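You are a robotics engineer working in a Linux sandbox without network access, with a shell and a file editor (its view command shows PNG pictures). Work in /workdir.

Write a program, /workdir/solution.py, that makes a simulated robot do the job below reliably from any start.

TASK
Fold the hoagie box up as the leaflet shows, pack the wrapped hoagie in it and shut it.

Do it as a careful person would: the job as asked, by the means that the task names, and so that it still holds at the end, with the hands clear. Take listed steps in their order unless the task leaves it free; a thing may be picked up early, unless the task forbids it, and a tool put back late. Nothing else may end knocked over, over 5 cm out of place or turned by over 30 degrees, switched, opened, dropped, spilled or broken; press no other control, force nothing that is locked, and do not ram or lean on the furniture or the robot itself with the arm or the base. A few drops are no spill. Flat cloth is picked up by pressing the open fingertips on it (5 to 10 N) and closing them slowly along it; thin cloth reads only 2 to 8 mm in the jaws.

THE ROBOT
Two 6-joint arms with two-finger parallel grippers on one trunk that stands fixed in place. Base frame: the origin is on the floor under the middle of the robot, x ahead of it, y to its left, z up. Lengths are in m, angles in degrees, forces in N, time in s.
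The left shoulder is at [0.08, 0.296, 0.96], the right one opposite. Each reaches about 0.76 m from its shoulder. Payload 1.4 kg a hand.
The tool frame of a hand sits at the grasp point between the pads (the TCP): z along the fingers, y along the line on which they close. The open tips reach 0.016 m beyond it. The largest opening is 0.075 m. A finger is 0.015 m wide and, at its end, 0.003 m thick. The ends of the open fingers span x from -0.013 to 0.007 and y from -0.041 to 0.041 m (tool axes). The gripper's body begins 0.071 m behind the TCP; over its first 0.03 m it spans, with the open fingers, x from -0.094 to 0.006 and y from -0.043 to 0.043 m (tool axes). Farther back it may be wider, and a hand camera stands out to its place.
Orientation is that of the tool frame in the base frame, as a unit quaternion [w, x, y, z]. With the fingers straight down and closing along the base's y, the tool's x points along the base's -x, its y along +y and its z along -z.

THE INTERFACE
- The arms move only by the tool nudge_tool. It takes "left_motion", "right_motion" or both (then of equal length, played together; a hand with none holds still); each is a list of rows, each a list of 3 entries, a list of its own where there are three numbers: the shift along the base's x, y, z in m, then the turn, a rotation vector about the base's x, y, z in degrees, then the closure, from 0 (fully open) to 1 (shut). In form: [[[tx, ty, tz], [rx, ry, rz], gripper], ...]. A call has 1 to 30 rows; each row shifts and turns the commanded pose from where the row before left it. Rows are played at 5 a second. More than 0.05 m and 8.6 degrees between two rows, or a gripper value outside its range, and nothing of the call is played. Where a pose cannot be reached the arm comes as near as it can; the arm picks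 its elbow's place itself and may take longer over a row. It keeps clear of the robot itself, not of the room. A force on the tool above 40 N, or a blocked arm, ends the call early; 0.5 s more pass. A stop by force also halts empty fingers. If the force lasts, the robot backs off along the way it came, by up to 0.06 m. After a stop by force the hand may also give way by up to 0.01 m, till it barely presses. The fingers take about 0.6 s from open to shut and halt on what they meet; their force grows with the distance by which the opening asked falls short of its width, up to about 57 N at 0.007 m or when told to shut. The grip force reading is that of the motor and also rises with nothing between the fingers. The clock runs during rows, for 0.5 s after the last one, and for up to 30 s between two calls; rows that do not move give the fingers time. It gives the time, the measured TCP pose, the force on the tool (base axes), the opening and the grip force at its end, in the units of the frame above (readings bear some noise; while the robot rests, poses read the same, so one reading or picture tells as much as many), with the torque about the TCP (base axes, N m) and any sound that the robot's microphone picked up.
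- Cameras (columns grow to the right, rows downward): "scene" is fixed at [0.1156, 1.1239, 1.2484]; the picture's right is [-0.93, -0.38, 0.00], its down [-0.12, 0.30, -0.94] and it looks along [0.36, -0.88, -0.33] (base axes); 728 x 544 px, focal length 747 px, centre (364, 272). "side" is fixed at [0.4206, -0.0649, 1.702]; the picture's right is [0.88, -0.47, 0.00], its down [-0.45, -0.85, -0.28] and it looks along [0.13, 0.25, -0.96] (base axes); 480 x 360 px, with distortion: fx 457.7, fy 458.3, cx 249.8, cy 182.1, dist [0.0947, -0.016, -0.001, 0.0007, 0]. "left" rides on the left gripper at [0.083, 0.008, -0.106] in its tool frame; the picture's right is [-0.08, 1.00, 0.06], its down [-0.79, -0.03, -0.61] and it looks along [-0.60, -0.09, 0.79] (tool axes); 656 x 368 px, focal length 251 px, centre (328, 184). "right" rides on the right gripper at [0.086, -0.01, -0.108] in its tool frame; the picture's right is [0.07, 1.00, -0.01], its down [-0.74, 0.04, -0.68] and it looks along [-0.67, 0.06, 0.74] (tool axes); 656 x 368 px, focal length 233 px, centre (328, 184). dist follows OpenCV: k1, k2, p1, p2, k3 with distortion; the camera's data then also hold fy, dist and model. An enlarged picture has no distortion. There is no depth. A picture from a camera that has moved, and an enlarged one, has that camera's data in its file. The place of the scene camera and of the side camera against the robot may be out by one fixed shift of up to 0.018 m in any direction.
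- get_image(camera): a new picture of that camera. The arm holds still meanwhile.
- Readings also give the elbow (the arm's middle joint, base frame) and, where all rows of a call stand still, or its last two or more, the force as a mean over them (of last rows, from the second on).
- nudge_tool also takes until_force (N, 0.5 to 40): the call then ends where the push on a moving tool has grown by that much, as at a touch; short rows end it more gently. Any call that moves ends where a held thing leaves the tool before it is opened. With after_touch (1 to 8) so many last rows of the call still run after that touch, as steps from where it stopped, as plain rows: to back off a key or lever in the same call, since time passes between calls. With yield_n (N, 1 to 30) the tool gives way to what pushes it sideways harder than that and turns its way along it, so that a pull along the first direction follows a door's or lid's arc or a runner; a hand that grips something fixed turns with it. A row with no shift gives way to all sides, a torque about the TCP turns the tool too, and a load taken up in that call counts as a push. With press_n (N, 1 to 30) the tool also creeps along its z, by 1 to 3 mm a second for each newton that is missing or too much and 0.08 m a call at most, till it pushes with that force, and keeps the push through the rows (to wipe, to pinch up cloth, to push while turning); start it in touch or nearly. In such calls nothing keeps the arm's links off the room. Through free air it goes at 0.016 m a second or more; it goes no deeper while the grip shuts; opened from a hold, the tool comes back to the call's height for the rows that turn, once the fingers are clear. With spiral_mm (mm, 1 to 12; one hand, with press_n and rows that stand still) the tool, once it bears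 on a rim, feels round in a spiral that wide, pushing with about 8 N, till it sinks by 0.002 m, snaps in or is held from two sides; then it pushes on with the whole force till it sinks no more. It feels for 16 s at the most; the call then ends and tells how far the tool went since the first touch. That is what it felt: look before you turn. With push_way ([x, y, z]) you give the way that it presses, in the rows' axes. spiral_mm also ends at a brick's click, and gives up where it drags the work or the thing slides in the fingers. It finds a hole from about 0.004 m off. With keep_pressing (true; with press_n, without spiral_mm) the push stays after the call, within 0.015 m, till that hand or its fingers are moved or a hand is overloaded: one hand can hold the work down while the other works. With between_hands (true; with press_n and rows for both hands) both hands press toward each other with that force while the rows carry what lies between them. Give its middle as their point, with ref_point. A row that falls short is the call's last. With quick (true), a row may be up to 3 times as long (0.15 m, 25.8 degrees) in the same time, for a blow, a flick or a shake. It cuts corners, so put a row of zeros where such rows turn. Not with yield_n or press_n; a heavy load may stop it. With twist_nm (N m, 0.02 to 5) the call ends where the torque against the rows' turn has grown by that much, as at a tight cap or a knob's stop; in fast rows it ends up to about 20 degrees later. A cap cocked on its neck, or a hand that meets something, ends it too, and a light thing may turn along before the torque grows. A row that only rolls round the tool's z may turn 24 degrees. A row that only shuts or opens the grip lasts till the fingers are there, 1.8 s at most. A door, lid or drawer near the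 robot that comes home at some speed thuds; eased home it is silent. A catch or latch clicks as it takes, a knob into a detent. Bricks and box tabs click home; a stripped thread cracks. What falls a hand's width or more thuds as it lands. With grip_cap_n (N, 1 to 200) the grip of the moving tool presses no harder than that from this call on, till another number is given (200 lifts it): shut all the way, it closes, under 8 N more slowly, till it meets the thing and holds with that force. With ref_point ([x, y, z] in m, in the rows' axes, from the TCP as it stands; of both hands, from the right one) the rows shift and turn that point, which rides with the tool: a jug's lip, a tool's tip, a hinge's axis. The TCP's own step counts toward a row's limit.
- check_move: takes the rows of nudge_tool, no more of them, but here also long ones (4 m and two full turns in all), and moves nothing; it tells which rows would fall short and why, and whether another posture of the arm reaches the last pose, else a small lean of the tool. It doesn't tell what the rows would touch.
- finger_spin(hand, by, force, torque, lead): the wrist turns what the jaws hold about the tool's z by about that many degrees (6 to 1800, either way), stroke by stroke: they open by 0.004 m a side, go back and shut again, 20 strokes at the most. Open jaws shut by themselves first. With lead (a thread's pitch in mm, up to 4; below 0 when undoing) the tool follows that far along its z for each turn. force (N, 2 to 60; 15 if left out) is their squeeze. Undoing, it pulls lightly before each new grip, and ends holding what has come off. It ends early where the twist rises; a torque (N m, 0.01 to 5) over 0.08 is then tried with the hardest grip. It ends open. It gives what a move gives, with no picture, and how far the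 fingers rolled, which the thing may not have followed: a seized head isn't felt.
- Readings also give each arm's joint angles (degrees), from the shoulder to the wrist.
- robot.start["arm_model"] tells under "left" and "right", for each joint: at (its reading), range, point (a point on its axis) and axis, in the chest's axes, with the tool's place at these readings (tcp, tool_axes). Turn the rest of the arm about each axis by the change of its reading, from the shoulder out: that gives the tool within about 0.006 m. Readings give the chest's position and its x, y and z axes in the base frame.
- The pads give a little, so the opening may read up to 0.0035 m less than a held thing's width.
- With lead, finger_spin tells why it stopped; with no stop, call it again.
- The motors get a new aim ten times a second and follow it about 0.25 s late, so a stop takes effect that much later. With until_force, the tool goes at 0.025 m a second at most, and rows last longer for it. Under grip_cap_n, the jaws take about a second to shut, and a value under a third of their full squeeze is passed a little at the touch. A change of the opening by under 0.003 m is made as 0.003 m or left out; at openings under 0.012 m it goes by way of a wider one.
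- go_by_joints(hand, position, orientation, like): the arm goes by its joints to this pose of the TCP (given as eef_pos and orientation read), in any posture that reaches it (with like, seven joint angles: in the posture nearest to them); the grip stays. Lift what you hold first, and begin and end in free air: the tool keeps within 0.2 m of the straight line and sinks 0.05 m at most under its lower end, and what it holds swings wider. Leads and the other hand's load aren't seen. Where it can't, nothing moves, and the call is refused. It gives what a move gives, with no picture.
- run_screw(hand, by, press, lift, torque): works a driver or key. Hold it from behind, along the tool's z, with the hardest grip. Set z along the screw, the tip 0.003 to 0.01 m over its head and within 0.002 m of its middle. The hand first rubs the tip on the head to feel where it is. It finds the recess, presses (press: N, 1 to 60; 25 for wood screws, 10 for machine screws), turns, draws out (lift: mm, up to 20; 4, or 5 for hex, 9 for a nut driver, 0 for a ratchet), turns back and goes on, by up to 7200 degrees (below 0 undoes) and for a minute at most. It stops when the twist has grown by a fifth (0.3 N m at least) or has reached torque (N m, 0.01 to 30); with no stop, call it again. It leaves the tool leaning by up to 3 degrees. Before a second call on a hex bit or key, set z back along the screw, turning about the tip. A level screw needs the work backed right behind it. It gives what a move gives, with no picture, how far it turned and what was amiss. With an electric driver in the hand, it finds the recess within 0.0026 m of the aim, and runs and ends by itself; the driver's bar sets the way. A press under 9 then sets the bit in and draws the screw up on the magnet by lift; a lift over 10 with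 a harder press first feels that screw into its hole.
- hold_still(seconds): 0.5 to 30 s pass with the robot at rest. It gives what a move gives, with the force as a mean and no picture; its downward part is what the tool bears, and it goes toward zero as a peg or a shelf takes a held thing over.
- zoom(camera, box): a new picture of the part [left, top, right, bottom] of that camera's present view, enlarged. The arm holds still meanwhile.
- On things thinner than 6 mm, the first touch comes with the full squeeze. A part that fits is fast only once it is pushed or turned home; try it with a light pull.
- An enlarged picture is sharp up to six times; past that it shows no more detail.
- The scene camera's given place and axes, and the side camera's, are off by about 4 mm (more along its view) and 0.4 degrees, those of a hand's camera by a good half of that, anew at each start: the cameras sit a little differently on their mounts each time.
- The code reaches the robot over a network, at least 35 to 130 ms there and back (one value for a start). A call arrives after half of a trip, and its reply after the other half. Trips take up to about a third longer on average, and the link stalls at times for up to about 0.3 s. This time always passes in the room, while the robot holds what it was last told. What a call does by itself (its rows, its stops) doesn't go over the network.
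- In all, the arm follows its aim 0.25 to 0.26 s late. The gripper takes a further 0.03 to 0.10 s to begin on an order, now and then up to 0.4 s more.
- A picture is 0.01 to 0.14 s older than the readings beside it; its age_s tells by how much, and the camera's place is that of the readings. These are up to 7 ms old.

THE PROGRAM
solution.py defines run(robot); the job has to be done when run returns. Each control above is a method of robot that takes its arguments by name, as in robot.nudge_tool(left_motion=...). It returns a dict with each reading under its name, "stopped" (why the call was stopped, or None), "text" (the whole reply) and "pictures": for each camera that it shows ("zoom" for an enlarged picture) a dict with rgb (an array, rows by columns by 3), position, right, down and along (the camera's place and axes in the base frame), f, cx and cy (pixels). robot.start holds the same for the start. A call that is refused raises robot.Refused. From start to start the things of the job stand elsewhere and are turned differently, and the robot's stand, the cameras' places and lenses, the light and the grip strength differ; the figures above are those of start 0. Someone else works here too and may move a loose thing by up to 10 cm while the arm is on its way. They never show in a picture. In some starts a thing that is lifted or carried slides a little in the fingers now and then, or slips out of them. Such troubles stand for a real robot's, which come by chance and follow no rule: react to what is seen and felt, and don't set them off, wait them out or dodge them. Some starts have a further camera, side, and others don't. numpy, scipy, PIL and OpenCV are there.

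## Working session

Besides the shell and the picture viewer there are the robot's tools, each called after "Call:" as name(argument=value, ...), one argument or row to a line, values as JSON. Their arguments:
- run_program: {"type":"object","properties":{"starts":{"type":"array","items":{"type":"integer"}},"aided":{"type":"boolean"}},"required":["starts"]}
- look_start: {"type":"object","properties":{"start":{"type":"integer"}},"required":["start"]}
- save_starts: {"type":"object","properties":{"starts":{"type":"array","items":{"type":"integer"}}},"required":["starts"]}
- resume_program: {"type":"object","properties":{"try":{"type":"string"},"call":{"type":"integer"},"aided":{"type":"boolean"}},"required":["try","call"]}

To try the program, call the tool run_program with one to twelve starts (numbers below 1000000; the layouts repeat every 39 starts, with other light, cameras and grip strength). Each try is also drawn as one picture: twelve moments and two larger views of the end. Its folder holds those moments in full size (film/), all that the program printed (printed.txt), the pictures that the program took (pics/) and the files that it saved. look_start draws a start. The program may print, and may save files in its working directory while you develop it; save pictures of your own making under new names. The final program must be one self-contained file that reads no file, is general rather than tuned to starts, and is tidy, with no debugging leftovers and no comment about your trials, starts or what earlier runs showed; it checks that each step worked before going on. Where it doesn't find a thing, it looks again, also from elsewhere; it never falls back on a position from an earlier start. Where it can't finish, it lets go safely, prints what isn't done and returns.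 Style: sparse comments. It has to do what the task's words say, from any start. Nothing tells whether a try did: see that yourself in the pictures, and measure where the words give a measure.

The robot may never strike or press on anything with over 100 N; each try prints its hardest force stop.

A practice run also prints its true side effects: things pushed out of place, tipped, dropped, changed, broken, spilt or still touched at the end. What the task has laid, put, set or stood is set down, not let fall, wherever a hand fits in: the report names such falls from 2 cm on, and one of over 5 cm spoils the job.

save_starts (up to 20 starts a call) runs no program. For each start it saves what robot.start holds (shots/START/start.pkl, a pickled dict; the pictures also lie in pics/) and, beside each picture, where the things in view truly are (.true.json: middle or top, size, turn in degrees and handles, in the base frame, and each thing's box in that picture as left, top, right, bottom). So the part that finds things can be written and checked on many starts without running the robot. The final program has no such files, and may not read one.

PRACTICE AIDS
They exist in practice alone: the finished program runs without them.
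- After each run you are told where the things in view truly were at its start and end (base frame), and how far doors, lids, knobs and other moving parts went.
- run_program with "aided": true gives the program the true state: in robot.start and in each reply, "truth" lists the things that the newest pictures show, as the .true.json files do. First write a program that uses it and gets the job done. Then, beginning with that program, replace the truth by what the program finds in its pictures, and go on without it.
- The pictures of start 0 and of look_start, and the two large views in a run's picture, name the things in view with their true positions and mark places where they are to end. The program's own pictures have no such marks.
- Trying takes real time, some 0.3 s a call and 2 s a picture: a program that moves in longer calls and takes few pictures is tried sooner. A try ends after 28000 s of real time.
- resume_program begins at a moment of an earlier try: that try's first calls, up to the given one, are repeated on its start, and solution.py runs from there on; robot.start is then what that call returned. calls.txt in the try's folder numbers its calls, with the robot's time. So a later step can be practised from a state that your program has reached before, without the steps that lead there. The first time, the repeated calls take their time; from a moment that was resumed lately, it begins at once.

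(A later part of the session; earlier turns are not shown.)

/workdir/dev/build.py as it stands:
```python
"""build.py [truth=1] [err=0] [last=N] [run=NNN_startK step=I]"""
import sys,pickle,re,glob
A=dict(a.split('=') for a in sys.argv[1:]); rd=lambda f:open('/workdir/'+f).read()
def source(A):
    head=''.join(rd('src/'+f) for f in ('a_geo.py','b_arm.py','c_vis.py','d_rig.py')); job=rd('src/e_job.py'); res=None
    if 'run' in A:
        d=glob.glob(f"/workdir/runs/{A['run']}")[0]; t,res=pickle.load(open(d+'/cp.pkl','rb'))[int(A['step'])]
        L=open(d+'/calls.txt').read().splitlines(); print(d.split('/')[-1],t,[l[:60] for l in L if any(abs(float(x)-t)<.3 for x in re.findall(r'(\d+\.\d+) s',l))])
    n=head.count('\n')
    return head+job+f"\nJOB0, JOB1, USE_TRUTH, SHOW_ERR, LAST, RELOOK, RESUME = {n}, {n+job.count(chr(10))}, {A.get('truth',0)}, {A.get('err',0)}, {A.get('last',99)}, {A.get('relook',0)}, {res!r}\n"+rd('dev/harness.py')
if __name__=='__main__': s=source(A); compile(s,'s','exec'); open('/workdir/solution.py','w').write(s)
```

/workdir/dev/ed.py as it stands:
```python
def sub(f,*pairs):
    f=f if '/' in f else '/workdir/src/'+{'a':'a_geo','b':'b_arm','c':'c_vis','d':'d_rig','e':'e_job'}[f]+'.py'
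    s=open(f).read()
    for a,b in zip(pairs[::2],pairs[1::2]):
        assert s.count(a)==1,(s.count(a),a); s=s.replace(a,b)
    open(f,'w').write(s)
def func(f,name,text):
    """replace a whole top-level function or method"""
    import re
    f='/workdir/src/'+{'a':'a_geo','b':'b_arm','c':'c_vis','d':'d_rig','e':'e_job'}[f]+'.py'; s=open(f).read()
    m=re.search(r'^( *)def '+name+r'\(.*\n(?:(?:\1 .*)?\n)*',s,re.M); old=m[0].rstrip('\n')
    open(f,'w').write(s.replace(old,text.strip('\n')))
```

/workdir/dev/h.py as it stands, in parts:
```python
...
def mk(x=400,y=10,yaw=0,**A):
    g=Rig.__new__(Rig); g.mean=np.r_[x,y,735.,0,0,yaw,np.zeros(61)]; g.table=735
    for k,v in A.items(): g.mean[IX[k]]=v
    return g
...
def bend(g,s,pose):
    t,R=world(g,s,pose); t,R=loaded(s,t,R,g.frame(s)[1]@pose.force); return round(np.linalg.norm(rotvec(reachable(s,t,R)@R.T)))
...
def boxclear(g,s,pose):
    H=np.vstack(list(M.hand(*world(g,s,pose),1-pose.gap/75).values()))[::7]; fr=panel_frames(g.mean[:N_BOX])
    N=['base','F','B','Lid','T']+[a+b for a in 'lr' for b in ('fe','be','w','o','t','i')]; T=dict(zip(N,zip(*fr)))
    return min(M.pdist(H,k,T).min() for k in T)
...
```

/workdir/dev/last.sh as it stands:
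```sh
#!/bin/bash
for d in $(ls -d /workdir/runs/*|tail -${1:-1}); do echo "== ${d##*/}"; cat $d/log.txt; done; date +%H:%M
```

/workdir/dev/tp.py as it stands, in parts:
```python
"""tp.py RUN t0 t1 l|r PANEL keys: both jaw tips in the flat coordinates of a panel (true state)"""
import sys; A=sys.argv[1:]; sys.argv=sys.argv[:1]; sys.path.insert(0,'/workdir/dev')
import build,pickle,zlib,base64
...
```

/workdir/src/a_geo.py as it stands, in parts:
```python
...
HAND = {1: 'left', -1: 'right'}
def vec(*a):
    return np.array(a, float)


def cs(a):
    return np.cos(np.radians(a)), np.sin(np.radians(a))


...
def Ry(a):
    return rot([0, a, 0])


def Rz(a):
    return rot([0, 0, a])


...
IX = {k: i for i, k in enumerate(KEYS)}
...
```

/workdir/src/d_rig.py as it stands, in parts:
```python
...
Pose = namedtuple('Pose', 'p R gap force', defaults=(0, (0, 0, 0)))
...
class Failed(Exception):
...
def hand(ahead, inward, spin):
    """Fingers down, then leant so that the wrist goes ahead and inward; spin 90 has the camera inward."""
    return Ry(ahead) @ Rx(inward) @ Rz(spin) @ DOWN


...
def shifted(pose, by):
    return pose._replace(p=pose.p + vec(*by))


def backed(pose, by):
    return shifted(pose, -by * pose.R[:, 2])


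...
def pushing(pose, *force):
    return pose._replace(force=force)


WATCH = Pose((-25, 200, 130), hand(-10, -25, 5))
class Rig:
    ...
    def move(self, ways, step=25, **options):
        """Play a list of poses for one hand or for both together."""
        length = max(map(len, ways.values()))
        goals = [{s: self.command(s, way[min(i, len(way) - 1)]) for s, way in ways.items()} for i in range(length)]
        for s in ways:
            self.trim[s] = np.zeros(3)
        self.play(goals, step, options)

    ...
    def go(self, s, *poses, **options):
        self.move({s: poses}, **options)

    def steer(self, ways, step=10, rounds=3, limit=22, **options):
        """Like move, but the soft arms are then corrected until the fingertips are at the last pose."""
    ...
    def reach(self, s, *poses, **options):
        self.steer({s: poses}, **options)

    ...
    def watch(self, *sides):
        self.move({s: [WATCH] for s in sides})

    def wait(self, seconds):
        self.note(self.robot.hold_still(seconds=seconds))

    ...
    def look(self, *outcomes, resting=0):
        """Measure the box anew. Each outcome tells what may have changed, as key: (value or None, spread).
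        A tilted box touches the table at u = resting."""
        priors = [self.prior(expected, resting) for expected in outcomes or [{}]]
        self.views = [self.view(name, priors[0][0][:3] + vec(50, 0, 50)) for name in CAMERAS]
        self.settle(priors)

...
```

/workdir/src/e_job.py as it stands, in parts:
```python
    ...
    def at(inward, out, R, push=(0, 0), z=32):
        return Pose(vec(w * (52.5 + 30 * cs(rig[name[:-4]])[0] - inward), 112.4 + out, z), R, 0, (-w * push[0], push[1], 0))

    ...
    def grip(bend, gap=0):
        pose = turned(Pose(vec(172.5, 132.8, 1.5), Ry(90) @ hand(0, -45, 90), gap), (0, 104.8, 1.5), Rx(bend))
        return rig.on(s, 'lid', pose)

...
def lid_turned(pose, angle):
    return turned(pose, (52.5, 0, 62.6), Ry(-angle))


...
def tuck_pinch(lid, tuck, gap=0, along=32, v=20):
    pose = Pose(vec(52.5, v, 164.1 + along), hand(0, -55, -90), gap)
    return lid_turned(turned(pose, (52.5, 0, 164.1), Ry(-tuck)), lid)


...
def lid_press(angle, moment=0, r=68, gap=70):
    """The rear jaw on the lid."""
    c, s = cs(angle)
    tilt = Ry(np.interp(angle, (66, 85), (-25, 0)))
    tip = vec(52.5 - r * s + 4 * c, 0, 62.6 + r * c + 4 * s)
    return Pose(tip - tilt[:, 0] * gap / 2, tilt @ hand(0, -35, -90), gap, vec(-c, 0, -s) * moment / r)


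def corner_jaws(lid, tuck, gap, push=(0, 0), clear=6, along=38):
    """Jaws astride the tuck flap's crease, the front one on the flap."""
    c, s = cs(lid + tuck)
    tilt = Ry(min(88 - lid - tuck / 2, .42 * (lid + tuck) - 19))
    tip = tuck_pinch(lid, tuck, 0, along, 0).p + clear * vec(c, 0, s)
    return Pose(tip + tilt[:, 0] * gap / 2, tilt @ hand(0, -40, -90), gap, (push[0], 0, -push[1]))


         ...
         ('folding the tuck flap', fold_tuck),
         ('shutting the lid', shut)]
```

Call:
resume_program(
  try="080_start21",
  call=496,
  aided=true,
)

```text
start 21: the program ran to its end; ended at 816 s after 162 calls; force stops 0; side effects: hoagie box flap is still touched; picture: runs/082_start21/film.png
truly, at the start (base frame, m): hoagie box middle [0.353, 0.072, 0.736], turned -82.0 degrees; wrapped hoagie middle [0.535, -0.188, 0.757], turned -20.0 degrees; hoagie box inside top [0.357, 0.073, 0.737], turned -82.0 degrees; hoagie box left outer wall middle [0.332, 0.217, 0.736], turned to -0.0 degrees (shut 90.0, open 0.0); hoagie box left back ear middle [0.415, 0.218, 0.736], turned to 0.0 degrees (shut 90.0, open 0.0); hoagie box back wall middle [0.435, 0.084, 0.736], turned to -0.0 degrees (shut 90.0, open 0.0); hoagie box left wall top middle [0.327, 0.251, 0.736], turned to 0.0 degrees (shut 90.0, open 0.0); hoagie box left front ear middle [0.253, 0.195, 0.736], turned to -0.0 degrees (shut 90.0, open 0.0); hoagie box front wall middle [0.271, 0.06, 0.736], turned to -0.0 degrees (shut 90.0, open 0.0); hoagie box left inner wall middle [0.323, 0.284, 0.736], turned to 0.0 degrees (shut 90.0, open 0.0); hoagie box left lid wing middle [0.498, 0.221, 0.736], turned to 0.0 degrees (shut 90.0, open 0.0); hoagie box lid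 middle [0.516, 0.096, 0.736], turned to -0.0 degrees (shut 90.0, open 0.0); hoagie box right back ear middle [0.453, -0.05, 0.736], turned to 0.0 degrees (shut 90.0, open 0.0); hoagie box right outer wall middle [0.374, -0.073, 0.736], turned to 0.0 degrees (shut 90.0, open 0.0); hoagie box tuck flap middle [0.593, 0.107, 0.736], turned to -0.0 degrees (shut 90.0, open 0.0); hoagie box right front ear middle [0.292, -0.074, 0.736], turned to -0.0 degrees (shut 90.0, open 0.0)
truly, at the end (base frame, m): hoagie box middle [0.571, 0.041, 0.736], turned -51.0 degrees; wrapped hoagie middle [0.588, 0.058, 0.76], turned 129.0 degrees; hoagie box inside top [0.574, 0.044, 0.738], turned -51.0 degrees; hoagie box tuck flap middle [0.568, 0.039, 0.909], turned to 29.4 degrees (shut 90.0, open 0.0); hoagie box right lid wing middle [0.646, -0.029, 0.837], turned to 96.6 degrees (shut 90.0, open 0.0); hoagie box lid middle [0.598, 0.063, 0.844], turned to 22.1 degrees (shut 90.0, open 0.0); hoagie box right wall top middle [0.642, -0.047, 0.798], turned to 80.1 degrees (shut 90.0, open 0.0); hoagie box right inner wall middle [0.639, -0.044, 0.768], turned to 99.1 degrees (shut 90.0, open 0.0); hoagie box right outer wall middle [0.644, -0.049, 0.767], turned to 89.6 degrees (shut 90.0, open 0.0); hoagie box right front ear middle [0.619, -0.065, 0.765], turned to 89.5 degrees (shut 90.0, open 0.0); hoagie box front wall middle [0.53, 0.008, 0.767], turned to 90.5 degrees (shut 90.0, open 0.0); hoagie box back wall middle [0.612, 0.074, 0.766], turned to 89.1 degrees (shut 90.0, open 0.0); hoagie box left lid wing middle [0.518, 0.13, 0.837], turned to 95.1 degrees (shut 90.0, open 0.0); hoagie box left wall top middle [0.5, 0.129, 0.798], turned to 80.0 degrees (shut 90.0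, open 0.0); hoagie box left front ear middle [0.477, 0.111, 0.765], turned to 89.5 degrees (shut 90.0, open 0.0); hoagie box left outer wall middle [0.498, 0.132, 0.767], turned to 89.6 degrees (shut 90.0, open 0.0)
truly, parts that move: hoagie box left outer wall turns from 90 (shut) to 0 (open) degrees: -0 at the start, -0 to 89.6 on the way, 89.6 at the end; hoagie box left back ear turns from 90 (shut) to 0 (open) degrees: 0 at the start, 0 to 89.5 on the way, 89.5 at the end; hoagie box back wall turns from 90 (shut) to 0 (open) degrees: -0 at the start, -0 to 91.3 on the way, 89.1 at the end; hoagie box left wall top turns from 90 (shut) to 0 (open) degrees: 0 at the start, 0 to 80.2 on the way, 80 at the end; hoagie box left front ear turns from 90 (shut) to 0 (open) degrees: -0 at the start, -0 to 89.5 on the way, 89.5 at the end; hoagie box front wall turns from 90 (shut) to 0 (open) degrees: -0 at the start, -0 to 91.3 on the way, 90.5 at the end; hoagie box left inner wall turns from 90 (shut) to 0 (open) degrees: 0 at the start, 0 to 99.2 on the way, 99.2 at the end; hoagie box left lid wing turns from 90 (shut) to 0 (open) degrees: 0 at the start, 0 to 95.4 on the way, 95.1 at the end
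```

```bash
cd /workdir && dev/last.sh; python dev/tp.py 082_21 556 680 r T L,T,x
```

```text
== 082_start21
  #0 601s  x=440 y=6 yaw=5 F=91 B=91 L=54 T=37 lfe=90 lbe=90 lw=95 lo=90 lt=80 li=99 rfe=90 rbe=90 rw=97 ro=90 rt=80 ri=99 ERR x-50 yaw-5 L-65 ro+7
[19] shutting the lid
  #1 612s open_lid:666 x=453 y=19 yaw=11 L=42 ERR B+10 L-51 T-10
  #2 630s fold_tuck:626 x=480 y=23 B=88 L=24 T=30 ERR x-5 y-9 B+5 L+22 T+16 ro+9
  #3 639s fold_tuck:626 yaw=14 L=42 T=35 ERR T-11
  #4 657s fold_tuck:626 y=19 z=11 pit=12 L=28 T=31 ERR x+4 z-11 pit-6 F+6 L+26 T+25
  #5 674s squeeze_tuck:658 z=-0 pit=-0 L=61 T=36
  #6 679s shut:687 x=477 B=91 L=52 ERR L+33 T+51
  #7 690s open_lid:666 x=510 y=35 yaw=29 L=41 ERR x-21 y-16 yaw-14 B+11 L-57
  #8 710s fold_tuck:626 y=31 z=12 pit=13 L=26 T=30 ERR x+4 z-12 pit-9 F+4 B+5 L+14 T+21
  #9 719s fold_tuck:626 x=515 z=-0 pit=0 yaw=34 L=44 T=36 ERR L-9 T-24 ro+7
  #10 737s fold_tuck:626 y=25 z=10 pit=11 L=26 T=31 ERR z-9 pit-6 F+5 B+5 L+26 T+31
  #11 753s squeeze_tuck:658 x=528 y=34 z=-0 pit=-0 L=69 T=36 ERR y-5 L-24 T+31
  #12 759s shut:687 L=52 ERR y-3 L+32 T+54
  #13 770s open_lid:666 x=542 y=59 yaw=43 L=40 ERR B+12 L-52 T+17
  #14 789s fold_tuck:626 x=551 yaw=39 L=23 T=30 ERR L+11 T+10
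  #15 798s fold_tuck:626 y=53 yaw=41 L=40 T=33 ERR L-25
  #16 816s fold_tuck:626 x=565 y=43 yaw=39 L=22 T=29 ERR L+14 T+5
FAILED [19] the tuck flap does not stay folded 816s
13:16
604 663 [250 -90 18] L=54 T=37 x=440
604 663 [252 -90 14] L=54 T=37 x=440
611 665 [250 -209 12] L=42 T=35 x=453
612 665 [259 -210 23] L=42 T=35 x=453
617 618 [287 -80 27] [285 -80 -26] L=42 T=35 x=453
619 619 [248 -22 27] [247 -22 -26] L=42 T=35 x=453
620 620 [246 -22 -1] L=44 T=34 x=453
623 621 [245 -24 -0] L=53 T=48 x=476
628 623 [248 -24 -2] L=25 T=23 x=479
629 624 [245 -24 3] [241 -24 -26] L=25 T=29 x=479
630 625 [274 -68 -1] [267 -69 -30] L=24 T=30 x=480
634 618 [270 -78 -25] [249 -79 -73] L=41 T=34 x=481
635 619 [236 -21 -10] [214 -22 -57] L=42 T=35 x=481
636 619 [234 -20 -11] [213 -20 -59] L=42 T=35 x=481
637 620 [223 -20 -35] L=42 T=35 x=481
638 624 [228 -20 -22] [216 -20 -49] L=42 T=35 x=481
639 625 [259 -70 -36] [246 -71 -63] L=42 T=35 x=481
643 618 [287 -79 24] [286 -79 -28] L=42 T=35 x=481
644 619 [248 -24 25] [248 -24 -26] L=42 T=35 x=481
645 619 [248 -20 29] [247 -20 -23] L=42 T=35 x=481
646 620 [246 -20 -1] L=43 T=33 x=481
650 621 [246 -22 -0] L=65 T=51 x=492
654 623 [248 -22 -2] L=32 T=32 x=483
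656 624 [241 -21 3] [237 -21 -27] L=32 T=32 x=481
657 625 [263 -68 1] [259 -69 -29] L=28 T=31 x=480
659 651 [218 -3 -39] [151 -3 -68] L=42 T=34 x=478
660 652 [240 -3 -22] [169 -3 -44] L=42 T=34 x=478
661 652 [240 0 -23] [169 0 -46] L=42 T=34 x=478
663 653 [241 -3 -19] [170 -3 -41] L=42 T=34 x=478
664 653 [234 1 -20] [164 0 -44] L=42 T=34 x=478
666 654 [219 -3 -8] [146 -3 -18] L=49 T=36 x=479
666 654 [219 -2 -8] [145 -2 -14] L=50 T=36 x=479
667 655 [214 -2 -7] [140 -3 3] L=61 T=36 x=479
668 655 [211 -3 -7] [138 -3 -3] L=57 T=36 x=479
670 657 [208 -5 -4] [145 -5 4] L=60 T=36 x=479
671 657 [205 -6 -3] [151 -6 4] L=60 T=36 x=479
672 657 [202 -7 -0] [157 -7 5] L=59 T=36 x=479
674 657 [197 -4 3] [162 -5 8] L=61 T=36 x=479
675 685 [205 -4 -2] [137 -4 12] L=64 T=36 x=477
679 686 [204 -201 -6] L=52 T=36 x=477
```

```bash
cd /workdir && cat > /tmp/p.py <<'EOF'
import sys,re; sys.path.insert(0,'/workdir/dev')
from ed import *
func('e','open_lid','@@'); sub('e','@@\n\n\n','')
func('e','squeeze_tuck','''
def draw_lid(rig, along, over):
    """Draw the lid over with the front jaw on the flap, then bend the flap down."""
    lid, tuck = rig['lid'] + 1.4 * (rig['back'] - 90), rig['tuck']
    near = corner_jaws(lid, tuck, 74, (0, 0), 15, along)
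    rig.go(-1, shifted(near, (0, 30, 50)), shifted(near, (12, 0, 0)))
    rig.reach(-1, corner_jaws(lid + 3, tuck, 74, (-.5, 0), 6, along))
    rig.reach(-1, *(corner_jaws(a, tuck + 4 * n, 74, (-1.5, n), 6, along) for a, n in ((lid / 2 + over / 2, 1), (over - 2, 2))), rounds=2)
    rig.reach(-1, corner_jaws(over, 72, 74, (.5, 4), 6, along - 2), rounds=2)
    rig.reach(-1, corner_jaws(over, 88, 74, (1.5, 6)), rounds=2)
    rig.look({'lid': (over + 2, 6), 'tuck': (80, 10)}, {'lid': (over + 12, 6), 'tuck': (58, 8)}, {'lid': (5, 10), 'tuck': (45, 10)})
''')
func('e','shut','''
def let_go_of_lid(rig):
    rig.grip(-1, 74, grip_cap_n=200)
    rig.go(-1, backed(rig.at(-1), 110))
    rig.watch(-1)


def tuck_in(rig):
    """Close the jaws on lid and flap until the flap will clear the front wall, and lower it behind that."""
    along = 42
    for _ in range(4):
        over = np.clip(2 * rig['lid'], 26, 45)
        draw_lid(rig, along, over)
        along += np.clip(.6 * (rig['lid'] - over), -5, 5)
        if rig['tuck'] > 70:
            for tuck, gap in ((90, 62), (100, 53), (110, 45), (118, 35)):
                rig.reach(-1, corner_jaws(over, tuck, gap, (1, 7)), rounds=1, step=3, grip_cap_n=14)
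            rig.look({'lid': (over + 5, 6), 'tuck': (118, 8)}, {'lid': (over + 20, 10), 'tuck': (70, 15)})
        if rig['tuck'] > 103:
            held = rig.at(-1)
            rig.go(-1, *(pushing(lid_turned(held, a), 1, 0, -5) for a in np.linspace(8, 68 - rig['lid'], 4)), step=7)
            rig.look({'lid': (68, 7), 'tuck': (112, 7)}, {'lid': (78, 7), 'tuck': (62, 15)})
            if rig['lid'] > 56 and rig['lid'] + rig['tuck'] > 162:
                return
        rest = {key: (rig[key] / 2 + by, 10) for key, by in (('lid', -3), ('tuck', 5))}
        let_go_of_lid(rig)
        rig.look(rest)
    raise Failed('the tuck flap did not go in behind the front wall')


def press_lid(rig):
    lid = rig['lid']
    rig.go(-1, lid_press(lid + 2, 400, 66, 40), lid_press(lid + 5, 400, 66, 52), step=3, grip_cap_n=200)
    for moment in (800, 1200, 1500):
        rig.go(-1, lid_press(82, 500), lid_press(90, moment), step=5)
        rig.wait(12)
        let_go_of_lid(rig)
        rig.look({'lid': (90, 4), 'tuck': (89, 2)}, {'lid': (70, 8), 'tuck': (108, 8)}, {'lid': (54, 10), 'tuck': (50, 12)})
        if rig['lid'] > 83:
            return
        if rig['tuck'] < 80:
            break
        rig.go(-1, backed(lid_press(rig['lid']), 110), lid_press(rig['lid']))
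    raise Failed('the lid does not stay shut')
''')
sub('e',"('shutting the lid', shut)]","('tucking the flap in', tuck_in),\n         ('pressing the lid shut', press_lid)]")
EOF
python /tmp/p.py; python dev/build.py truth=1 err=1 run=079_start21 step=19; cat runs/079_start35/log.txt | tail -22; cat runs/079_start8/log.txt | tail -14
```

```text
079_start21 557.7 ['467 557.7 s nudge_tool', '468 557.7 s get_image', '469 557.8 s get_image', '470 557.9 s zoom']
    SHORT take_front:302 left   20 (row 20: the arm would meet the other arm; short by 0.012 m and 3.0 degrees)
    SHORT take_front:305 left  ow 1 (row 1: the arm would meet the other arm; short by 0.021 m and 4.0 degrees)
    SHORT take_front:305 left  ow 1 (row 1: the arm would meet the other arm; short by 0.024 m and 5.0 degrees)
  #27 184s take_front:306  ERR z+13 pit+14 B+14
    SHORT take_front:305 left  ow 1 (row 1: the arm would meet the other arm; short by 0.024 m and 4.0 degrees)
  #28 185s take_front:306  ERR z+33 pit+35 B+14
  #29 197s take_front:320  F?
    SHORT take_front:302 left   20 (row 20: the arm would meet the other arm; short by 0.007 m and 1.0 degrees)
    SHORT take_front:305 left  row 1 (row 1: the arm would meet the other arm; short by 0.02 m and 4.0 degrees)
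    SHORT take_front:305 left  ow 1 (row 1: the arm would meet the other arm; short by 0.023 m and 4.0 degrees)
  #31 204s take_front:306  ERR z+13 pit+14 B+14
    SHORT take_front:305 left  ow 1 (row 1: the arm would meet the other arm; short by 0.023 m and 4.0 degrees)
  #32 206s take_front:306  ERR y-3 z+33 pit+35
  #33 218s take_front:320  F?
    SHORT take_front:302 left   20 (row 20: the arm would meet the other arm; short by 0.007 m and 1.0 degrees)
    SHORT take_front:305 left  row 1 (row 1: the arm would meet the other arm; short by 0.02 m and 4.0 degrees)
    SHORT take_front:305 left  ow 1 (row 1: the arm would meet the other arm; short by 0.023 m and 4.0 degrees)
  #35 225s take_front:306  ERR z+13 pit+14 B+14
    SHORT take_front:305 left  ow 1 (row 1: the arm would meet the other arm; short by 0.024 m and 4.0 degrees)
  #36 226s take_front:306  ERR z+32 pit+35 B+10
  #37 239s take_front:320  F?
FAILED [5] the front wall could not be pinched 239s
  #22 181s take_front:306 x=456 y=77 yaw=-15 B=82 lbe=-36 ERR y+3
  #23 183s take_front:306 x=515 y=85 yaw=-34 ERR x-41 z+14 pit+15 yaw+14 ro-8
  #24 186s take_front:306 x=556 y=75 z=21 pit=16 yaw=-47 ERR x-28 y+5 z+4 pit+11 yaw+14 F-5 B-6
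    SHORT take_front:311 right ow 7 (row 7: the arm would meet the other arm; short by 0.025 m and 6.0 degrees)
    SHORT take_front:312 right ow 1 (row 1: the arm would meet the other arm; short by 0.013 m and 2.0 degrees)
  #25 200s take_front:320 z=-0 pit=0 rbe=-37 F?
    SHORT take_front:302 left   15 (row 15: the arm would meet the other arm; short by 0.007 m and 1.0 degrees)
    SHORT take_front:305 left  ow 1 (row 1: the arm would meet the other arm; short by 0.023 m and 4.0 degrees)
    SHORT take_front:305 left  ow 1 (row 1: the arm would meet the other arm; short by 0.023 m and 4.0 degrees)
  #27 208s take_front:306  ERR z+30 pit+33 B+8
    SHORT take_front:305 left  ow 1 (row 1: the arm would meet the other arm; short by 0.025 m and 4.0 degrees)
  #28 210s take_front:306  ERR z+30 pit+33
    STOP take_front:313 stopped in row 1 (right hand): the force on the tool passed its limit at 40
FAILED [5] stopped in row 1 (right hand): the force on the tool passed its limit at 40 N (the readings are from after the stop); the commanded pose is now the measured one 216s
```

Call:
resume_program(
  try="079_start21",
  call=467,
  aided=true,
)

```text
start 21: the program ran to its end; ended at 634 s after 76 calls; force stops 0; side effects: none; picture: runs/083_start21/film.png
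truly, at the start (base frame, m): hoagie box middle [0.353, 0.072, 0.736], turned -82.0 degrees; wrapped hoagie middle [0.535, -0.188, 0.757], turned -20.0 degrees; hoagie box inside top [0.357, 0.073, 0.737], turned -82.0 degrees; hoagie box left outer wall middle [0.332, 0.217, 0.736], turned to -0.0 degrees (shut 90.0, open 0.0); hoagie box left back ear middle [0.415, 0.218, 0.736], turned to 0.0 degrees (shut 90.0, open 0.0); hoagie box back wall middle [0.435, 0.084, 0.736], turned to -0.0 degrees (shut 90.0, open 0.0); hoagie box left wall top middle [0.327, 0.251, 0.736], turned to 0.0 degrees (shut 90.0, open 0.0); hoagie box left front ear middle [0.253, 0.195, 0.736], turned to -0.0 degrees (shut 90.0, open 0.0); hoagie box front wall middle [0.271, 0.06, 0.736], turned to -0.0 degrees (shut 90.0, open 0.0); hoagie box left inner wall middle [0.323, 0.284, 0.736], turned to 0.0 degrees (shut 90.0, open 0.0); hoagie box left lid wing middle [0.498, 0.221, 0.736], turned to 0.0 degrees (shut 90.0, open 0.0); hoagie box lid middle [0.516, 0.096, 0.736], turned to -0.0 degrees (shut 90.0, open 0.0); hoagie box right back ear middle [0.453, -0.05, 0.736], turned to 0.0 degrees (shut 90.0, open 0.0); hoagie box right outer wall middle [0.374, -0.073, 0.736], turned to 0.0 degrees (shut 90.0, open 0.0); hoagie box tuck flap middle [0.593, 0.107, 0.736], turned to -0.0 degrees (shut 90.0, open 0.0); hoagie box right front ear middle [0.292, -0.074, 0.736], turned to -0.0 degrees (shut 90.0, open 0.0)
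truly, at the end (base frame, m): hoagie box middle [0.448, -0.007, 0.736], turned -80.0 degrees; wrapped hoagie middle [0.448, -0.003, 0.76], turned 97.0 degrees; hoagie box right lid wing middle [0.47, -0.107, 0.828], turned to 96.7 degrees (shut 90.0, open 0.0); hoagie box right wall top middle [0.467, -0.118, 0.797], turned to 80.1 degrees (shut 90.0, open 0.0); hoagie box right outer wall middle [0.468, -0.122, 0.767], turned to 89.6 degrees (shut 90.0, open 0.0); hoagie box left lid wing middle [0.437, 0.095, 0.828], turned to 95.2 degrees (shut 90.0, open 0.0); hoagie box right inner wall middle [0.466, -0.115, 0.768], turned to 99.2 degrees (shut 90.0, open 0.0); hoagie box left wall top middle [0.43, 0.104, 0.797], turned to 80.2 degrees (shut 90.0, open 0.0); hoagie box left outer wall middle [0.429, 0.107, 0.767], turned to 89.6 degrees (shut 90.0, open 0.0); hoagie box left inner wall middle [0.43, 0.1, 0.768], turned to 99.1 degrees (shut 90.0, open 0.0); hoagie box tuck flap middle [0.419, -0.012, 0.888], turned to 45.5 degrees (shut 90.0, open 0.0); hoagie box lid middle [0.472, -0.003, 0.84], turned to 31.0 degrees (shut 90.0, open 0.0); hoagie box front wall middle [0.396, -0.016, 0.766], turned to 89.5 degrees (shut 90.0, open 0.0); hoagie box back wall middle [0.5, 0.001, 0.766], turned to 91.2 degrees (shut 90.0, open 0.0); leaflet middle [0.761, 0.165, 0.867], turned -89.0 degrees
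truly, parts that move: hoagie box left outer wall turns from 90 (shut) to 0 (open) degrees: -0 at the start, -0 to 89.6 on the way, 89.6 at the end; hoagie box left back ear turns from 90 (shut) to 0 (open) degrees: 0 at the start, 0 to 0 on the way, 0 at the end; hoagie box back wall turns from 90 (shut) to 0 (open) degrees: -0 at the start, -0 to 91.3 on the way, 91.2 at the end; hoagie box left wall top turns from 90 (shut) to 0 (open) degrees: 0 at the start, 0 to 80.2 on the way, 80.2 at the end; hoagie box left front ear turns from 90 (shut) to 0 (open) degrees: -0 at the start, -0 to 89.5 on the way, 89.5 at the end; hoagie box front wall turns from 90 (shut) to 0 (open) degrees: -0 at the start, -0 to 89.5 on the way, 89.5 at the end; hoagie box left inner wall turns from 90 (shut) to 0 (open) degrees: 0 at the start, 0 to 99.1 on the way, 99.1 at the end; hoagie box left lid wing turns from 90 (shut) to 0 (open) degrees: 0 at the start, 0 to 95.4 on the way, 95.2 at the end
```

```bash
cd /workdir && dev/last.sh; python dev/tp.py 083_21 566 680 r T L,T,x
```

```text
== 083_start21
[19] tucking the flap in
  #0 569s draw_lid:656 x=391 yaw=5 F=90 B=91 L=28 T=80 lfe=90 lbe=90 lw=95 lo=90 lt=80 li=99 rfe=90 rbe=90 rw=97 ro=90 rt=80 ri=99
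  #1 574s tuck_in:675 x=411 y=3 L=48 T=66 ERR ro+8
  #2 581s tuck_in:684 L=23 T=46 ERR T-10
  #3 593s draw_lid:656 x=420 L=51 T=70 ERR lo+8 ro+9
  #4 599s tuck_in:684 y=-4 L=27 T=46 ERR T-11
  #5 610s draw_lid:656 x=431 yaw=8 L=52 T=66 ERR lo+7 ro+9
  #6 616s tuck_in:684 x=433 L=29 T=46 ERR T-13 ro+7
  #7 627s draw_lid:656 x=442 L=54 T=60 ERR lo+7 ro+9
  #8 634s tuck_in:684 L=31 T=46 ERR T-17 ro+7
FAILED [19] the tuck flap did not go in behind the front wall 634s
13:19
566 654 [246 -3 -5] [182 -4 32] L=30 T=66 x=391
567 654 [247 -2 -5] [183 -3 32] L=30 T=66 x=391
568 655 [245 -2 -3] [190 -3 47] L=31 T=80 x=391
569 655 [246 -1 -4] [189 -3 43] L=28 T=80 x=391
571 674 [246 -2 -3] [200 -0 40] L=34 T=79 x=402
572 674 [242 -3 -4] [201 -2 28] L=36 T=76 x=403
573 674 [237 -2 -4] [202 -1 24] L=41 T=76 x=403
574 674 [232 -2 -4] [201 -2 15] L=47 T=66 x=411
576 660 [245 -3 -5] [176 -3 22] L=47 T=58 x=412
578 661 [287 -69 -30] [215 -70 -49] L=23 T=46 x=412
581 662 [237 -198 34] L=23 T=46 x=412
584 651 [246 -0 -20] [173 -0 -32] L=23 T=46 x=412
586 652 [253 -2 -7] [179 -2 -11] L=28 T=46 x=412
586 652 [255 0 -7] [181 -0 -11] L=28 T=46 x=412
588 653 [257 -0 -6] [189 -0 24] L=45 T=49 x=412
589 653 [256 -0 -6] [188 -1 24] L=44 T=49 x=412
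590 654 [250 -2 -4] [189 -2 38] L=49 T=64 x=412
591 654 [252 -1 -5] [188 -2 35] L=47 T=64 x=412
592 655 [250 -3 -3] [192 -4 44] L=53 T=72 x=420
593 655 [250 -2 -3] [189 -3 39] L=51 T=70 x=420
594 660 [250 -2 -3] [189 -3 39] L=51 T=70 x=420
596 661 [289 -61 -21] [217 -64 -38] L=27 T=46 x=421
599 662 [242 -192 31] L=27 T=46 x=421
603 651 [250 -1 -17] [176 -1 -23] L=27 T=46 x=421
604 652 [256 -1 -7] [182 -1 -3] L=33 T=46 x=422
605 652 [258 -0 -7] [184 -0 -3] L=32 T=46 x=422
606 653 [258 -1 -6] [189 -1 21] L=46 T=46 x=422
608 654 [250 -3 -5] [187 -3 33] L=54 T=57 x=422
608 654 [251 -2 -5] [185 -2 30] L=51 T=57 x=422
609 655 [251 -2 -3] [190 -5 40] L=55 T=67 x=430
610 655 [251 -1 -3] [188 -4 35] L=52 T=66 x=431
612 660 [251 -1 -4] [188 -4 35] L=52 T=66 x=431
613 661 [289 -63 -22] [217 -68 -37] L=29 T=46 x=433
616 662 [240 -195 27] L=29 T=46 x=433
620 651 [253 -2 -16] [179 -2 -19] L=29 T=46 x=433
621 652 [261 -1 -6] [188 -2 1] L=34 T=46 x=433
622 652 [263 -1 -7] [190 -1 1] L=34 T=46 x=433
624 653 [258 -1 -7] [189 -1 20] L=46 T=46 x=433
625 654 [250 -2 -5] [186 -2 31] L=55 T=55 x=433
626 654 [251 -2 -5] [185 -2 29] L=53 T=55 x=433
627 655 [240 -5 -4] [180 -6 39] L=58 T=62 x=433
627 655 [240 -2 -4] [175 -3 30] L=54 T=60 x=442
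629 660 [240 -2 -4] [175 -3 30] L=54 T=60 x=442
630 661 [278 -68 -32] [206 -69 -45] L=31 T=46 x=442
634 662 [234 -196 25] L=31 T=46 x=442
```

```bash
cd /workdir && cat > /tmp/p.py <<'EOF'
import sys,re; sys.path.insert(0,'/workdir/dev')
from ed import *
func('e','corner_jaws','''
def corner_jaws(lid, tuck, gap, push=(0, 0), clear=4.5, along=38):
    """Jaws astride the tuck flap's crease, the front one on the flap."""
    c, s = cs(lid + tuck)
    tilt = Ry(min(88 - lid - tuck / 2, .1 * (lid + tuck) - 16))
    tip = tuck_pinch(lid, tuck, 0, along, -BACKSTOP.p[1]).p + clear * vec(c, 0, s)
    return Pose(tip + tilt[:, 0] * gap / 2, tilt @ hand(0, -24, -90), gap, (push[0], 0, -push[1]))
''')
func('e','lid_press','''
BACKSTOP = Pose(vec(62, 55, 24), Rz(-8) @ hand(0, -56, 0))


def lid_press(angle, moment=0, r=68, gap=70):
    """The rear jaw on the lid."""
    c, s = cs(angle)
    tilt = Ry(np.interp(angle, (66, 85), (-25, 0)))
    tip = vec(52.5 - r * s + 4 * c, -BACKSTOP.p[1], 62.6 + r * c + 4 * s)
    return Pose(tip - tilt[:, 0] * gap / 2, tilt @ hand(0, -24, -90), gap, vec(-c, 0, -s) * moment / r)
''')
func('e','draw_lid','''
def draw_lid(rig, along, over):
    """Draw the lid over with the front jaw on the flap, then bend the flap in against a finger behind the box."""
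    lid, tuck = rig['lid'] + 1.4 * (rig['back'] - 90), rig['tuck']
    near = corner_jaws(lid, tuck, 74, (0, 0), 15, along)
    rig.move({1: [shifted(BACKSTOP, (22, 140, 70)), shifted(BACKSTOP, (22, 0, 0))], -1: [shifted(near, (0, 30, 50)), shifted(near, (12, 0, 0))]})
    rig.steer({1: [shifted(BACKSTOP, (2, 0, 0))], -1: [corner_jaws(lid + 3, tuck, 74, (-.5, 0), along=along)]})
    rig.reach(-1, *(corner_jaws(a, tuck + 4 * n, 74, (-1.5, n), along=along) for a, n in ((lid / 2 + over / 2, 1), (over - 2, 2))), rounds=2)
    for tuck, push in ((72, (1, 5)), (92, (3, 6.5)), (112, (4, 6.5))):
        rig.steer({1: [pushing(BACKSTOP, -.7 * push[0], 0, 0)], -1: [corner_jaws(over, tuck, 74, push)]}, rounds=2)
    rig.look({'lid': (over + 2, 6), 'tuck': (110, 10)}, {'lid': (over + 15, 6), 'tuck': (62, 10)}, {'lid': (5, 10), 'tuck': (45, 10)})
''')
func('e','let_go_of_lid','''
def let_go_of_lid(rig):
    rig.grip(-1, 74, grip_cap_n=200)
    rig.move({1: [shifted(BACKSTOP, (20, 0, 0)), shifted(BACKSTOP, (20, 140, 70)), WATCH], -1: [backed(rig.at(-1), 40), backed(rig.at(-1), 130), WATCH]})
''')
func('e','tuck_in','''
def tuck_in(rig):
    """Close the jaws on lid and flap, so that the flap clears the front wall, and lower it behind that."""
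    along = 42
    for _ in range(4):
        over = np.clip(2 * rig['lid'], 26, 40)
        draw_lid(rig, along, over)
        along += np.clip(.6 * (rig['lid'] - over), -5, 5)
        if rig['tuck'] > 92:
            for gap in (58, 46, 36):
                rig.reach(-1, corner_jaws(over, 117, gap, (4, 6.5)), rounds=1, step=3, grip_cap_n=14)
            rig.look({'lid': (over + 5, 6), 'tuck': (118, 8)}, {'lid': (over + 20, 10), 'tuck': (70, 15)})
        if rig['tuck'] > 103:
            held = rig.at(-1)
            rig.go(-1, *(pushing(lid_turned(held, a), 3, 0, -6) for a in np.linspace(8, 68 - rig['lid'], 4)), step=7)
            rig.look({'lid': (68, 7), 'tuck': (112, 7)}, {'lid': (78, 7), 'tuck': (62, 15)})
            if rig['lid'] > 56 and rig['lid'] + rig['tuck'] > 162:
                return
        rest = {key: (rig[key] / 2 + by, 10) for key, by in (('lid', -3), ('tuck', 5))}
        let_go_of_lid(rig)
        rig.look(rest)
    raise Failed('the tuck flap did not go in behind the front wall')
''')
sub('e',"    rig.go(-1, lid_press(lid + 2, 400, 66, 40), lid_press(lid + 5, 400, 66, 52), step=3, grip_cap_n=200)","    rig.move({1: [BACKSTOP], -1: [lid_press(lid + 2, 400, 66, 40), lid_press(lid + 5, 400, 66, 52)]}, 3, grip_cap_n=200)")
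EOF
python /tmp/p.py; cat > /tmp/t.py <<'EOF'
import sys; sys.path.insert(0,'/workdir/dev')
from h import *
for x in (385,450):
    g=mk(x,front=90,back=90,lid=-10,tuck=44)
    for s in HAND:
        for k,a in (('outer',90),('top',80),('inner',99),('front ear',90),('back ear',90),('wing',96)): g.mean[IX[k,s]]=a
    print([bend(g,-1,corner_jaws(*a)) for a in ((-8,44,74),(10,47,74),(26,72,74,(1,5)),(26,92,60,(3,6)),(27,118,35,(4,6)),(66,118,35,(3,6)))],bend(g,-1,shifted(corner_jaws(-8,44,74,(0,0),15),(0,30,50))),bend(g,-1,lid_press(90,800)),bend(g,1,BACKSTOP),boxclear(g,1,shifted(BACKSTOP,(22,0,0))),boxclear(g,1,shifted(BACKSTOP,(5,0,0))))
EOF
python /tmp/t.py;python dev/build.py truth=1 err=1 run=079_start21 step=19
```

```text
[0, 0, 0, 0, 0, 0] 3 0 0 23.824917756317912 6.824917756317912
[9, 3, 0, 0, 0, 0] 13 0 0 23.82491775631797 6.824917756317912
079_start21 557.7 ['467 557.7 s nudge_tool', '468 557.7 s get_image', '469 557.8 s get_image', '470 557.9 s zoom']
```

```bash
cd /workdir && cat > /tmp/p.py <<'EOF'
import sys,re; sys.path.insert(0,'/workdir/dev')
from ed import *
sub('e',".1 * (lid + tuck) - 16",".21 * (lid + tuck) - 28","vec(62, 55, 24)","vec(60, 55, 24)")
EOF
python /tmp/p.py; python dev/build.py truth=1 err=1 run=079_start21 step=19 >/dev/null
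```

```text
(no output)
```

Call:
resume_program(
  try="079_start21",
  call=467,
  aided=true,
)

```text
start 21: the program ran to its end; ended at 631 s after 75 calls; force stops 0; side effects: hoagie box lid is still touched; picture: runs/084_start21/film.png
truly, at the start (base frame, m): hoagie box middle [0.353, 0.072, 0.736], turned -82.0 degrees; wrapped hoagie middle [0.535, -0.188, 0.757], turned -20.0 degrees; hoagie box inside top [0.357, 0.073, 0.737], turned -82.0 degrees; hoagie box left outer wall middle [0.332, 0.217, 0.736], turned to -0.0 degrees (shut 90.0, open 0.0); hoagie box left back ear middle [0.415, 0.218, 0.736], turned to 0.0 degrees (shut 90.0, open 0.0); hoagie box back wall middle [0.435, 0.084, 0.736], turned to -0.0 degrees (shut 90.0, open 0.0); hoagie box left wall top middle [0.327, 0.251, 0.736], turned to 0.0 degrees (shut 90.0, open 0.0); hoagie box left front ear middle [0.253, 0.195, 0.736], turned to -0.0 degrees (shut 90.0, open 0.0); hoagie box front wall middle [0.271, 0.06, 0.736], turned to -0.0 degrees (shut 90.0, open 0.0); hoagie box left inner wall middle [0.323, 0.284, 0.736], turned to 0.0 degrees (shut 90.0, open 0.0); hoagie box left lid wing middle [0.498, 0.221, 0.736], turned to 0.0 degrees (shut 90.0, open 0.0); hoagie box lid middle [0.516, 0.096, 0.736], turned to -0.0 degrees (shut 90.0, open 0.0); hoagie box right back ear middle [0.453, -0.05, 0.736], turned to 0.0 degrees (shut 90.0, open 0.0); hoagie box right outer wall middle [0.374, -0.073, 0.736], turned to 0.0 degrees (shut 90.0, open 0.0); hoagie box tuck flap middle [0.593, 0.107, 0.736], turned to -0.0 degrees (shut 90.0, open 0.0); hoagie box right front ear middle [0.292, -0.074, 0.736], turned to -0.0 degrees (shut 90.0, open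 0.0)
truly, at the end (base frame, m): hoagie box middle [0.283, -0.235, 0.736], turned -175.0 degrees; wrapped hoagie middle [0.301, -0.251, 0.76], turned 7.0 degrees; hoagie box inside top [0.283, -0.239, 0.737], turned -175.0 degrees; hoagie box left outer wall middle [0.398, -0.225, 0.767], turned to 89.6 degrees (shut 90.0, open 0.0); hoagie box left inner wall middle [0.391, -0.225, 0.768], turned to 100.0 degrees (shut 90.0, open 0.0); hoagie box left wall top middle [0.395, -0.225, 0.797], turned to 79.2 degrees (shut 90.0, open 0.0); hoagie box left lid wing middle [0.386, -0.238, 0.836], turned to 95.4 degrees (shut 90.0, open 0.0); hoagie box tuck flap middle [0.282, -0.221, 0.888], turned to 72.9 degrees (shut 90.0, open 0.0); hoagie box lid middle [0.285, -0.267, 0.844], turned to 21.6 degrees (shut 90.0, open 0.0); hoagie box front wall middle [0.278, -0.183, 0.766], turned to 90.7 degrees (shut 90.0, open 0.0); hoagie box back wall middle [0.287, -0.287, 0.766], turned to 90.7 degrees (shut 90.0, open 0.0); hoagie box right lid wing middle [0.181, -0.255, 0.836], turned to 94.6 degrees (shut 90.0, open 0.0); hoagie box right wall top middle [0.17, -0.244, 0.797], turned to 80.1 degrees (shut 90.0, open 0.0); hoagie box right inner wall middle [0.174, -0.244, 0.768], turned to 99.2 degrees (shut 90.0, open 0.0); hoagie box right outer wall middle [0.167, -0.244, 0.767], turned to 89.6 degrees (shut 90.0, open 0.0); hoagie box right back ear middle [0.173, -0.273, 0.765], turned to 89.5 degrees (shut 90.0, open 0.0)
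truly, parts that move: hoagie box left outer wall turns from 90 (shut) to 0 (open) degrees: -0 at the start, -0 to 89.7 on the way, 89.6 at the end; hoagie box left back ear turns from 90 (shut) to 0 (open) degrees: 0 at the start, 0 to 0 on the way, 0 at the end; hoagie box back wall turns from 90 (shut) to 0 (open) degrees: -0 at the start, -0 to 91.3 on the way, 90.7 at the end; hoagie box left wall top turns from 90 (shut) to 0 (open) degrees: 0 at the start, 0 to 80.2 on the way, 79.2 at the end; hoagie box left front ear turns from 90 (shut) to 0 (open) degrees: -0 at the start, -0 to 89.5 on the way, 89.5 at the end; hoagie box front wall turns from 90 (shut) to 0 (open) degrees: -0 at the start, -0 to 91.3 on the way, 90.7 at the end; hoagie box left inner wall turns from 90 (shut) to 0 (open) degrees: 0 at the start, 0 to 100 on the way, 100 at the end; hoagie box left lid wing turns from 90 (shut) to 0 (open) degrees: 0 at the start, 0 to 96.3 on the way, 95.4 at the end
```

```bash
cd /workdir && dev/last.sh; python dev/tp.py 084_21 556 595 r T L,T,x,yaw
```

```text
== 084_start21
[19] tucking the flap in
  #0 573s draw_lid:659 x=389 yaw=5 F=90 B=91 L=28 T=114 lfe=90 lbe=90 lw=95 lo=90 lt=80 li=99 rfe=90 rbe=90 rw=97 ro=90 rt=80 ri=99 ERR ro+9
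    STOP tuck_in:676 stopped in row 4 (right hand): the held thing left the tool; the commanded 
  #1 580s tuck_in:677 x=386 L=16 T=138 ERR T-21
  #2 584s tuck_in:681 x=382 L=54 T=142 ERR L+20 T-17
  #3 592s tuck_in:686 x=359 y=-9 yaw=11 L=26 T=84 ERR x+9 yaw-5 F+8
  #4 607s draw_lid:659 x=355 L=22 T=101 ERR T-63
  #5 612s tuck_in:677 x=336 y=-14 L=13 T=119 ERR L+38 T+6
    SHORT tuck_in:680 right  (row 13: the arm would meet the robot's body; short by 0.005 m and 3.0 degrees)
  #6 616s tuck_in:681 L=54 T=128 ERR L+25 T-5
    SHORT let_go_of_lid:664 right 1 (row 1: the arm would meet the robot's body; short by 0.022 m and 2.0 degrees)
  #7 620s tuck_in:686 y=-193 yaw=-81 B=88 L=1 T=86 ERR x-13 y+169 pit-3 yaw+91 L+14 T-14
    SHORT draw_lid:654 left  row 7 (row 7: the arm is stretched; short by 0.005 m and 1.0 degrees)
    SHORT draw_lid:655 left  w 19 (row 19: the arm would meet the other arm; short by 0.01 m and 4.0 degrees)
    SHORT draw_lid:656 right ow 1 (row 1: the arm would meet the other arm; short by 0.008 m and 1.0 degrees)
    SHORT draw_lid:658 left  ow 1 (row 1: the arm would meet the other arm; short by 0.007 m and 2.0 degrees)
    SHORT draw_lid:658 right row 1 (row 1: the arm would meet the other arm; short by 0.01 m and 8.0 degrees)
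    SHORT draw_lid:658 left  ow 1 (row 1: the arm would meet the other arm; short by 0.004 m and 2.0 degrees)
    SHORT draw_lid:658 right ow 1 (row 1: the arm would meet the other arm; short by 0.009 m and 5.0 degrees)
    STOP draw_lid:658 stopped in row 2 (left hand): the arm was blocked (hand on something outsid
FAILED [19] stopped in row 2 (left hand): the arm was blocked (hand on something outside); the commanded pose is now the measured one 631s
13:23
561 654 [250 53 -25] [227 54 -95] L=-7 T=44 x=391 yaw=5
562 655 [253 54 -7] [228 53 -76] L=-5 T=44 x=390 yaw=5
563 655 [253 54 -6] [226 53 -75] L=-4 T=45 x=389 yaw=5
564 655 [253 54 -6] [226 53 -75] L=-4 T=45 x=389 yaw=5
566 656 [249 54 -5] [180 53 -31] L=24 T=55 x=389 yaw=5
567 656 [249 53 -6] [180 53 -31] L=23 T=55 x=389 yaw=5
568 658 [245 52 -4] [171 51 -2] L=26 T=72 x=389 yaw=5
569 658 [246 53 -4] [172 52 0] L=26 T=73 x=389 yaw=5
570 658 [243 52 -2] [180 50 38] L=28 T=95 x=389 yaw=5
571 658 [243 52 -2] [181 50 38] L=28 T=95 x=389 yaw=5
572 658 [243 52 0] [196 50 58] L=28 T=111 x=389 yaw=5
573 658 [243 52 0] [200 50 60] L=28 T=114 x=389 yaw=5
575 676 [256 57 -1] [226 56 51] L=23 T=125 x=389 yaw=5
577 676 [261 59 -2] [235 58 39] L=20 T=126 x=389 yaw=5
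578 676 [258 58 -1] [243 57 31] L=17 T=139 x=387 yaw=6
580 676 [259 59 -2] [243 58 30] L=16 T=138 x=386 yaw=6
584 680 [273 58 4] [251 57 32] L=54 T=142 x=382 yaw=5
586 663 [265 58 69] [198 54 40] L=38 T=84 x=382 yaw=5
592 664 [248 -192 13] L=26 T=84 x=359 yaw=11
```

```bash
cd /workdir && cat > /tmp/p.py <<'EOF'
import sys,re; sys.path.insert(0,'/workdir/dev')
from ed import *
sub('e',"((72, (1, 5)), (92, (3, 6.5)), (112, (4, 6.5))):","((72, (1, 5)), (90, (2.5, 6.5))):",
"{'lid': (over + 2, 6), 'tuck': (110, 10)}","{'lid': (over + 2, 6), 'tuck': (90, 10)}",
"""        if rig['tuck'] > 92:
            for gap in (58, 46, 36):
                rig.reach(-1, corner_jaws(over, 117, gap, (4, 6.5)), rounds=1, step=3, grip_cap_n=14)
""","""        if rig['tuck'] > 72:
            rig.reach(-1, *(corner_jaws(over + 2, a, gap, (2.5, 6.5), along=35) for a, gap in np.linspace((94, 68), (118, 37), 7)), rounds=1, step=3, grip_cap_n=14)
""")
EOF
python /tmp/p.py; python dev/build.py truth=1 err=1 run=079_start21 step=19 >/dev/null
```

```text
(no output)
```

Call:
resume_program(
  try="079_start21",
  call=467,
  aided=true,
)

```text
start 21: the program ran to its end; ended at 602 s after 29 calls; force stops 0; side effects: none; picture: runs/085_start21/film.png
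truly, at the start (base frame, m): hoagie box middle [0.353, 0.072, 0.736], turned -82.0 degrees; wrapped hoagie middle [0.535, -0.188, 0.757], turned -20.0 degrees; hoagie box inside top [0.357, 0.073, 0.737], turned -82.0 degrees; hoagie box left outer wall middle [0.332, 0.217, 0.736], turned to -0.0 degrees (shut 90.0, open 0.0); hoagie box left back ear middle [0.415, 0.218, 0.736], turned to 0.0 degrees (shut 90.0, open 0.0); hoagie box back wall middle [0.435, 0.084, 0.736], turned to -0.0 degrees (shut 90.0, open 0.0); hoagie box left wall top middle [0.327, 0.251, 0.736], turned to 0.0 degrees (shut 90.0, open 0.0); hoagie box left front ear middle [0.253, 0.195, 0.736], turned to -0.0 degrees (shut 90.0, open 0.0); hoagie box front wall middle [0.271, 0.06, 0.736], turned to -0.0 degrees (shut 90.0, open 0.0); hoagie box left inner wall middle [0.323, 0.284, 0.736], turned to 0.0 degrees (shut 90.0, open 0.0); hoagie box left lid wing middle [0.498, 0.221, 0.736], turned to 0.0 degrees (shut 90.0, open 0.0); hoagie box lid middle [0.516, 0.096, 0.736], turned to -0.0 degrees (shut 90.0, open 0.0); hoagie box right back ear middle [0.453, -0.05, 0.736], turned to 0.0 degrees (shut 90.0, open 0.0); hoagie box right outer wall middle [0.374, -0.073, 0.736], turned to 0.0 degrees (shut 90.0, open 0.0); hoagie box tuck flap middle [0.593, 0.107, 0.736], turned to -0.0 degrees (shut 90.0, open 0.0); hoagie box right front ear middle [0.292, -0.074, 0.736], turned to -0.0 degrees (shut 90.0, open 0.0)
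truly, at the end (base frame, m): hoagie box middle [0.391, -0.002, 0.736], turned -82.0 degrees; wrapped hoagie middle [0.392, 0.0, 0.76], turned 95.0 degrees; hoagie box right wall top middle [0.406, -0.114, 0.797], turned to 80.1 degrees (shut 90.0, open 0.0); hoagie box left wall top middle [0.376, 0.11, 0.797], turned to 80.2 degrees (shut 90.0, open 0.0); hoagie box right outer wall middle [0.407, -0.117, 0.767], turned to 89.6 degrees (shut 90.0, open 0.0); hoagie box left outer wall middle [0.376, 0.113, 0.767], turned to 89.6 degrees (shut 90.0, open 0.0); hoagie box right inner wall middle [0.406, -0.11, 0.768], turned to 99.2 degrees (shut 90.0, open 0.0); hoagie box left inner wall middle [0.377, 0.106, 0.768], turned to 99.1 degrees (shut 90.0, open 0.0); hoagie box right lid wing middle [0.406, -0.104, 0.772], turned to 94.6 degrees (shut 90.0, open 0.0); hoagie box left lid wing middle [0.379, 0.1, 0.772], turned to 95.3 degrees (shut 90.0, open 0.0); hoagie box lid middle [0.392, -0.002, 0.794], turned to 91.5 degrees (shut 90.0, open 0.0); hoagie box front wall middle [0.339, -0.009, 0.766], turned to 89.3 degrees (shut 90.0, open 0.0); hoagie box tuck flap middle [0.342, -0.009, 0.765], turned to 88.1 degrees (shut 90.0, open 0.0); hoagie box back wall middle [0.443, 0.005, 0.766], turned to 91.1 degrees (shut 90.0, open 0.0); leaflet middle [0.761, 0.165, 0.867], turned -89.0 degrees
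truly, parts that move: hoagie box left outer wall turns from 90 (shut) to 0 (open) degrees: -0 at the start, -0 to 89.6 on the way, 89.6 at the end; hoagie box left back ear turns from 90 (shut) to 0 (open) degrees: 0 at the start, 0 to 0 on the way, 0 at the end; hoagie box back wall turns from 90 (shut) to 0 (open) degrees: -0 at the start, -0 to 91.3 on the way, 91.1 at the end; hoagie box left wall top turns from 90 (shut) to 0 (open) degrees: 0 at the start, 0 to 80.2 on the way, 80.2 at the end; hoagie box left front ear turns from 90 (shut) to 0 (open) degrees: -0 at the start, -0 to 89.5 on the way, 89.5 at the end; hoagie box front wall turns from 90 (shut) to 0 (open) degrees: -0 at the start, -0 to 89.5 on the way, 89.3 at the end; hoagie box left inner wall turns from 90 (shut) to 0 (open) degrees: 0 at the start, 0 to 99.1 on the way, 99.1 at the end; hoagie box left lid wing turns from 90 (shut) to 0 (open) degrees: 0 at the start, 0 to 95.4 on the way, 95.3 at the end
```

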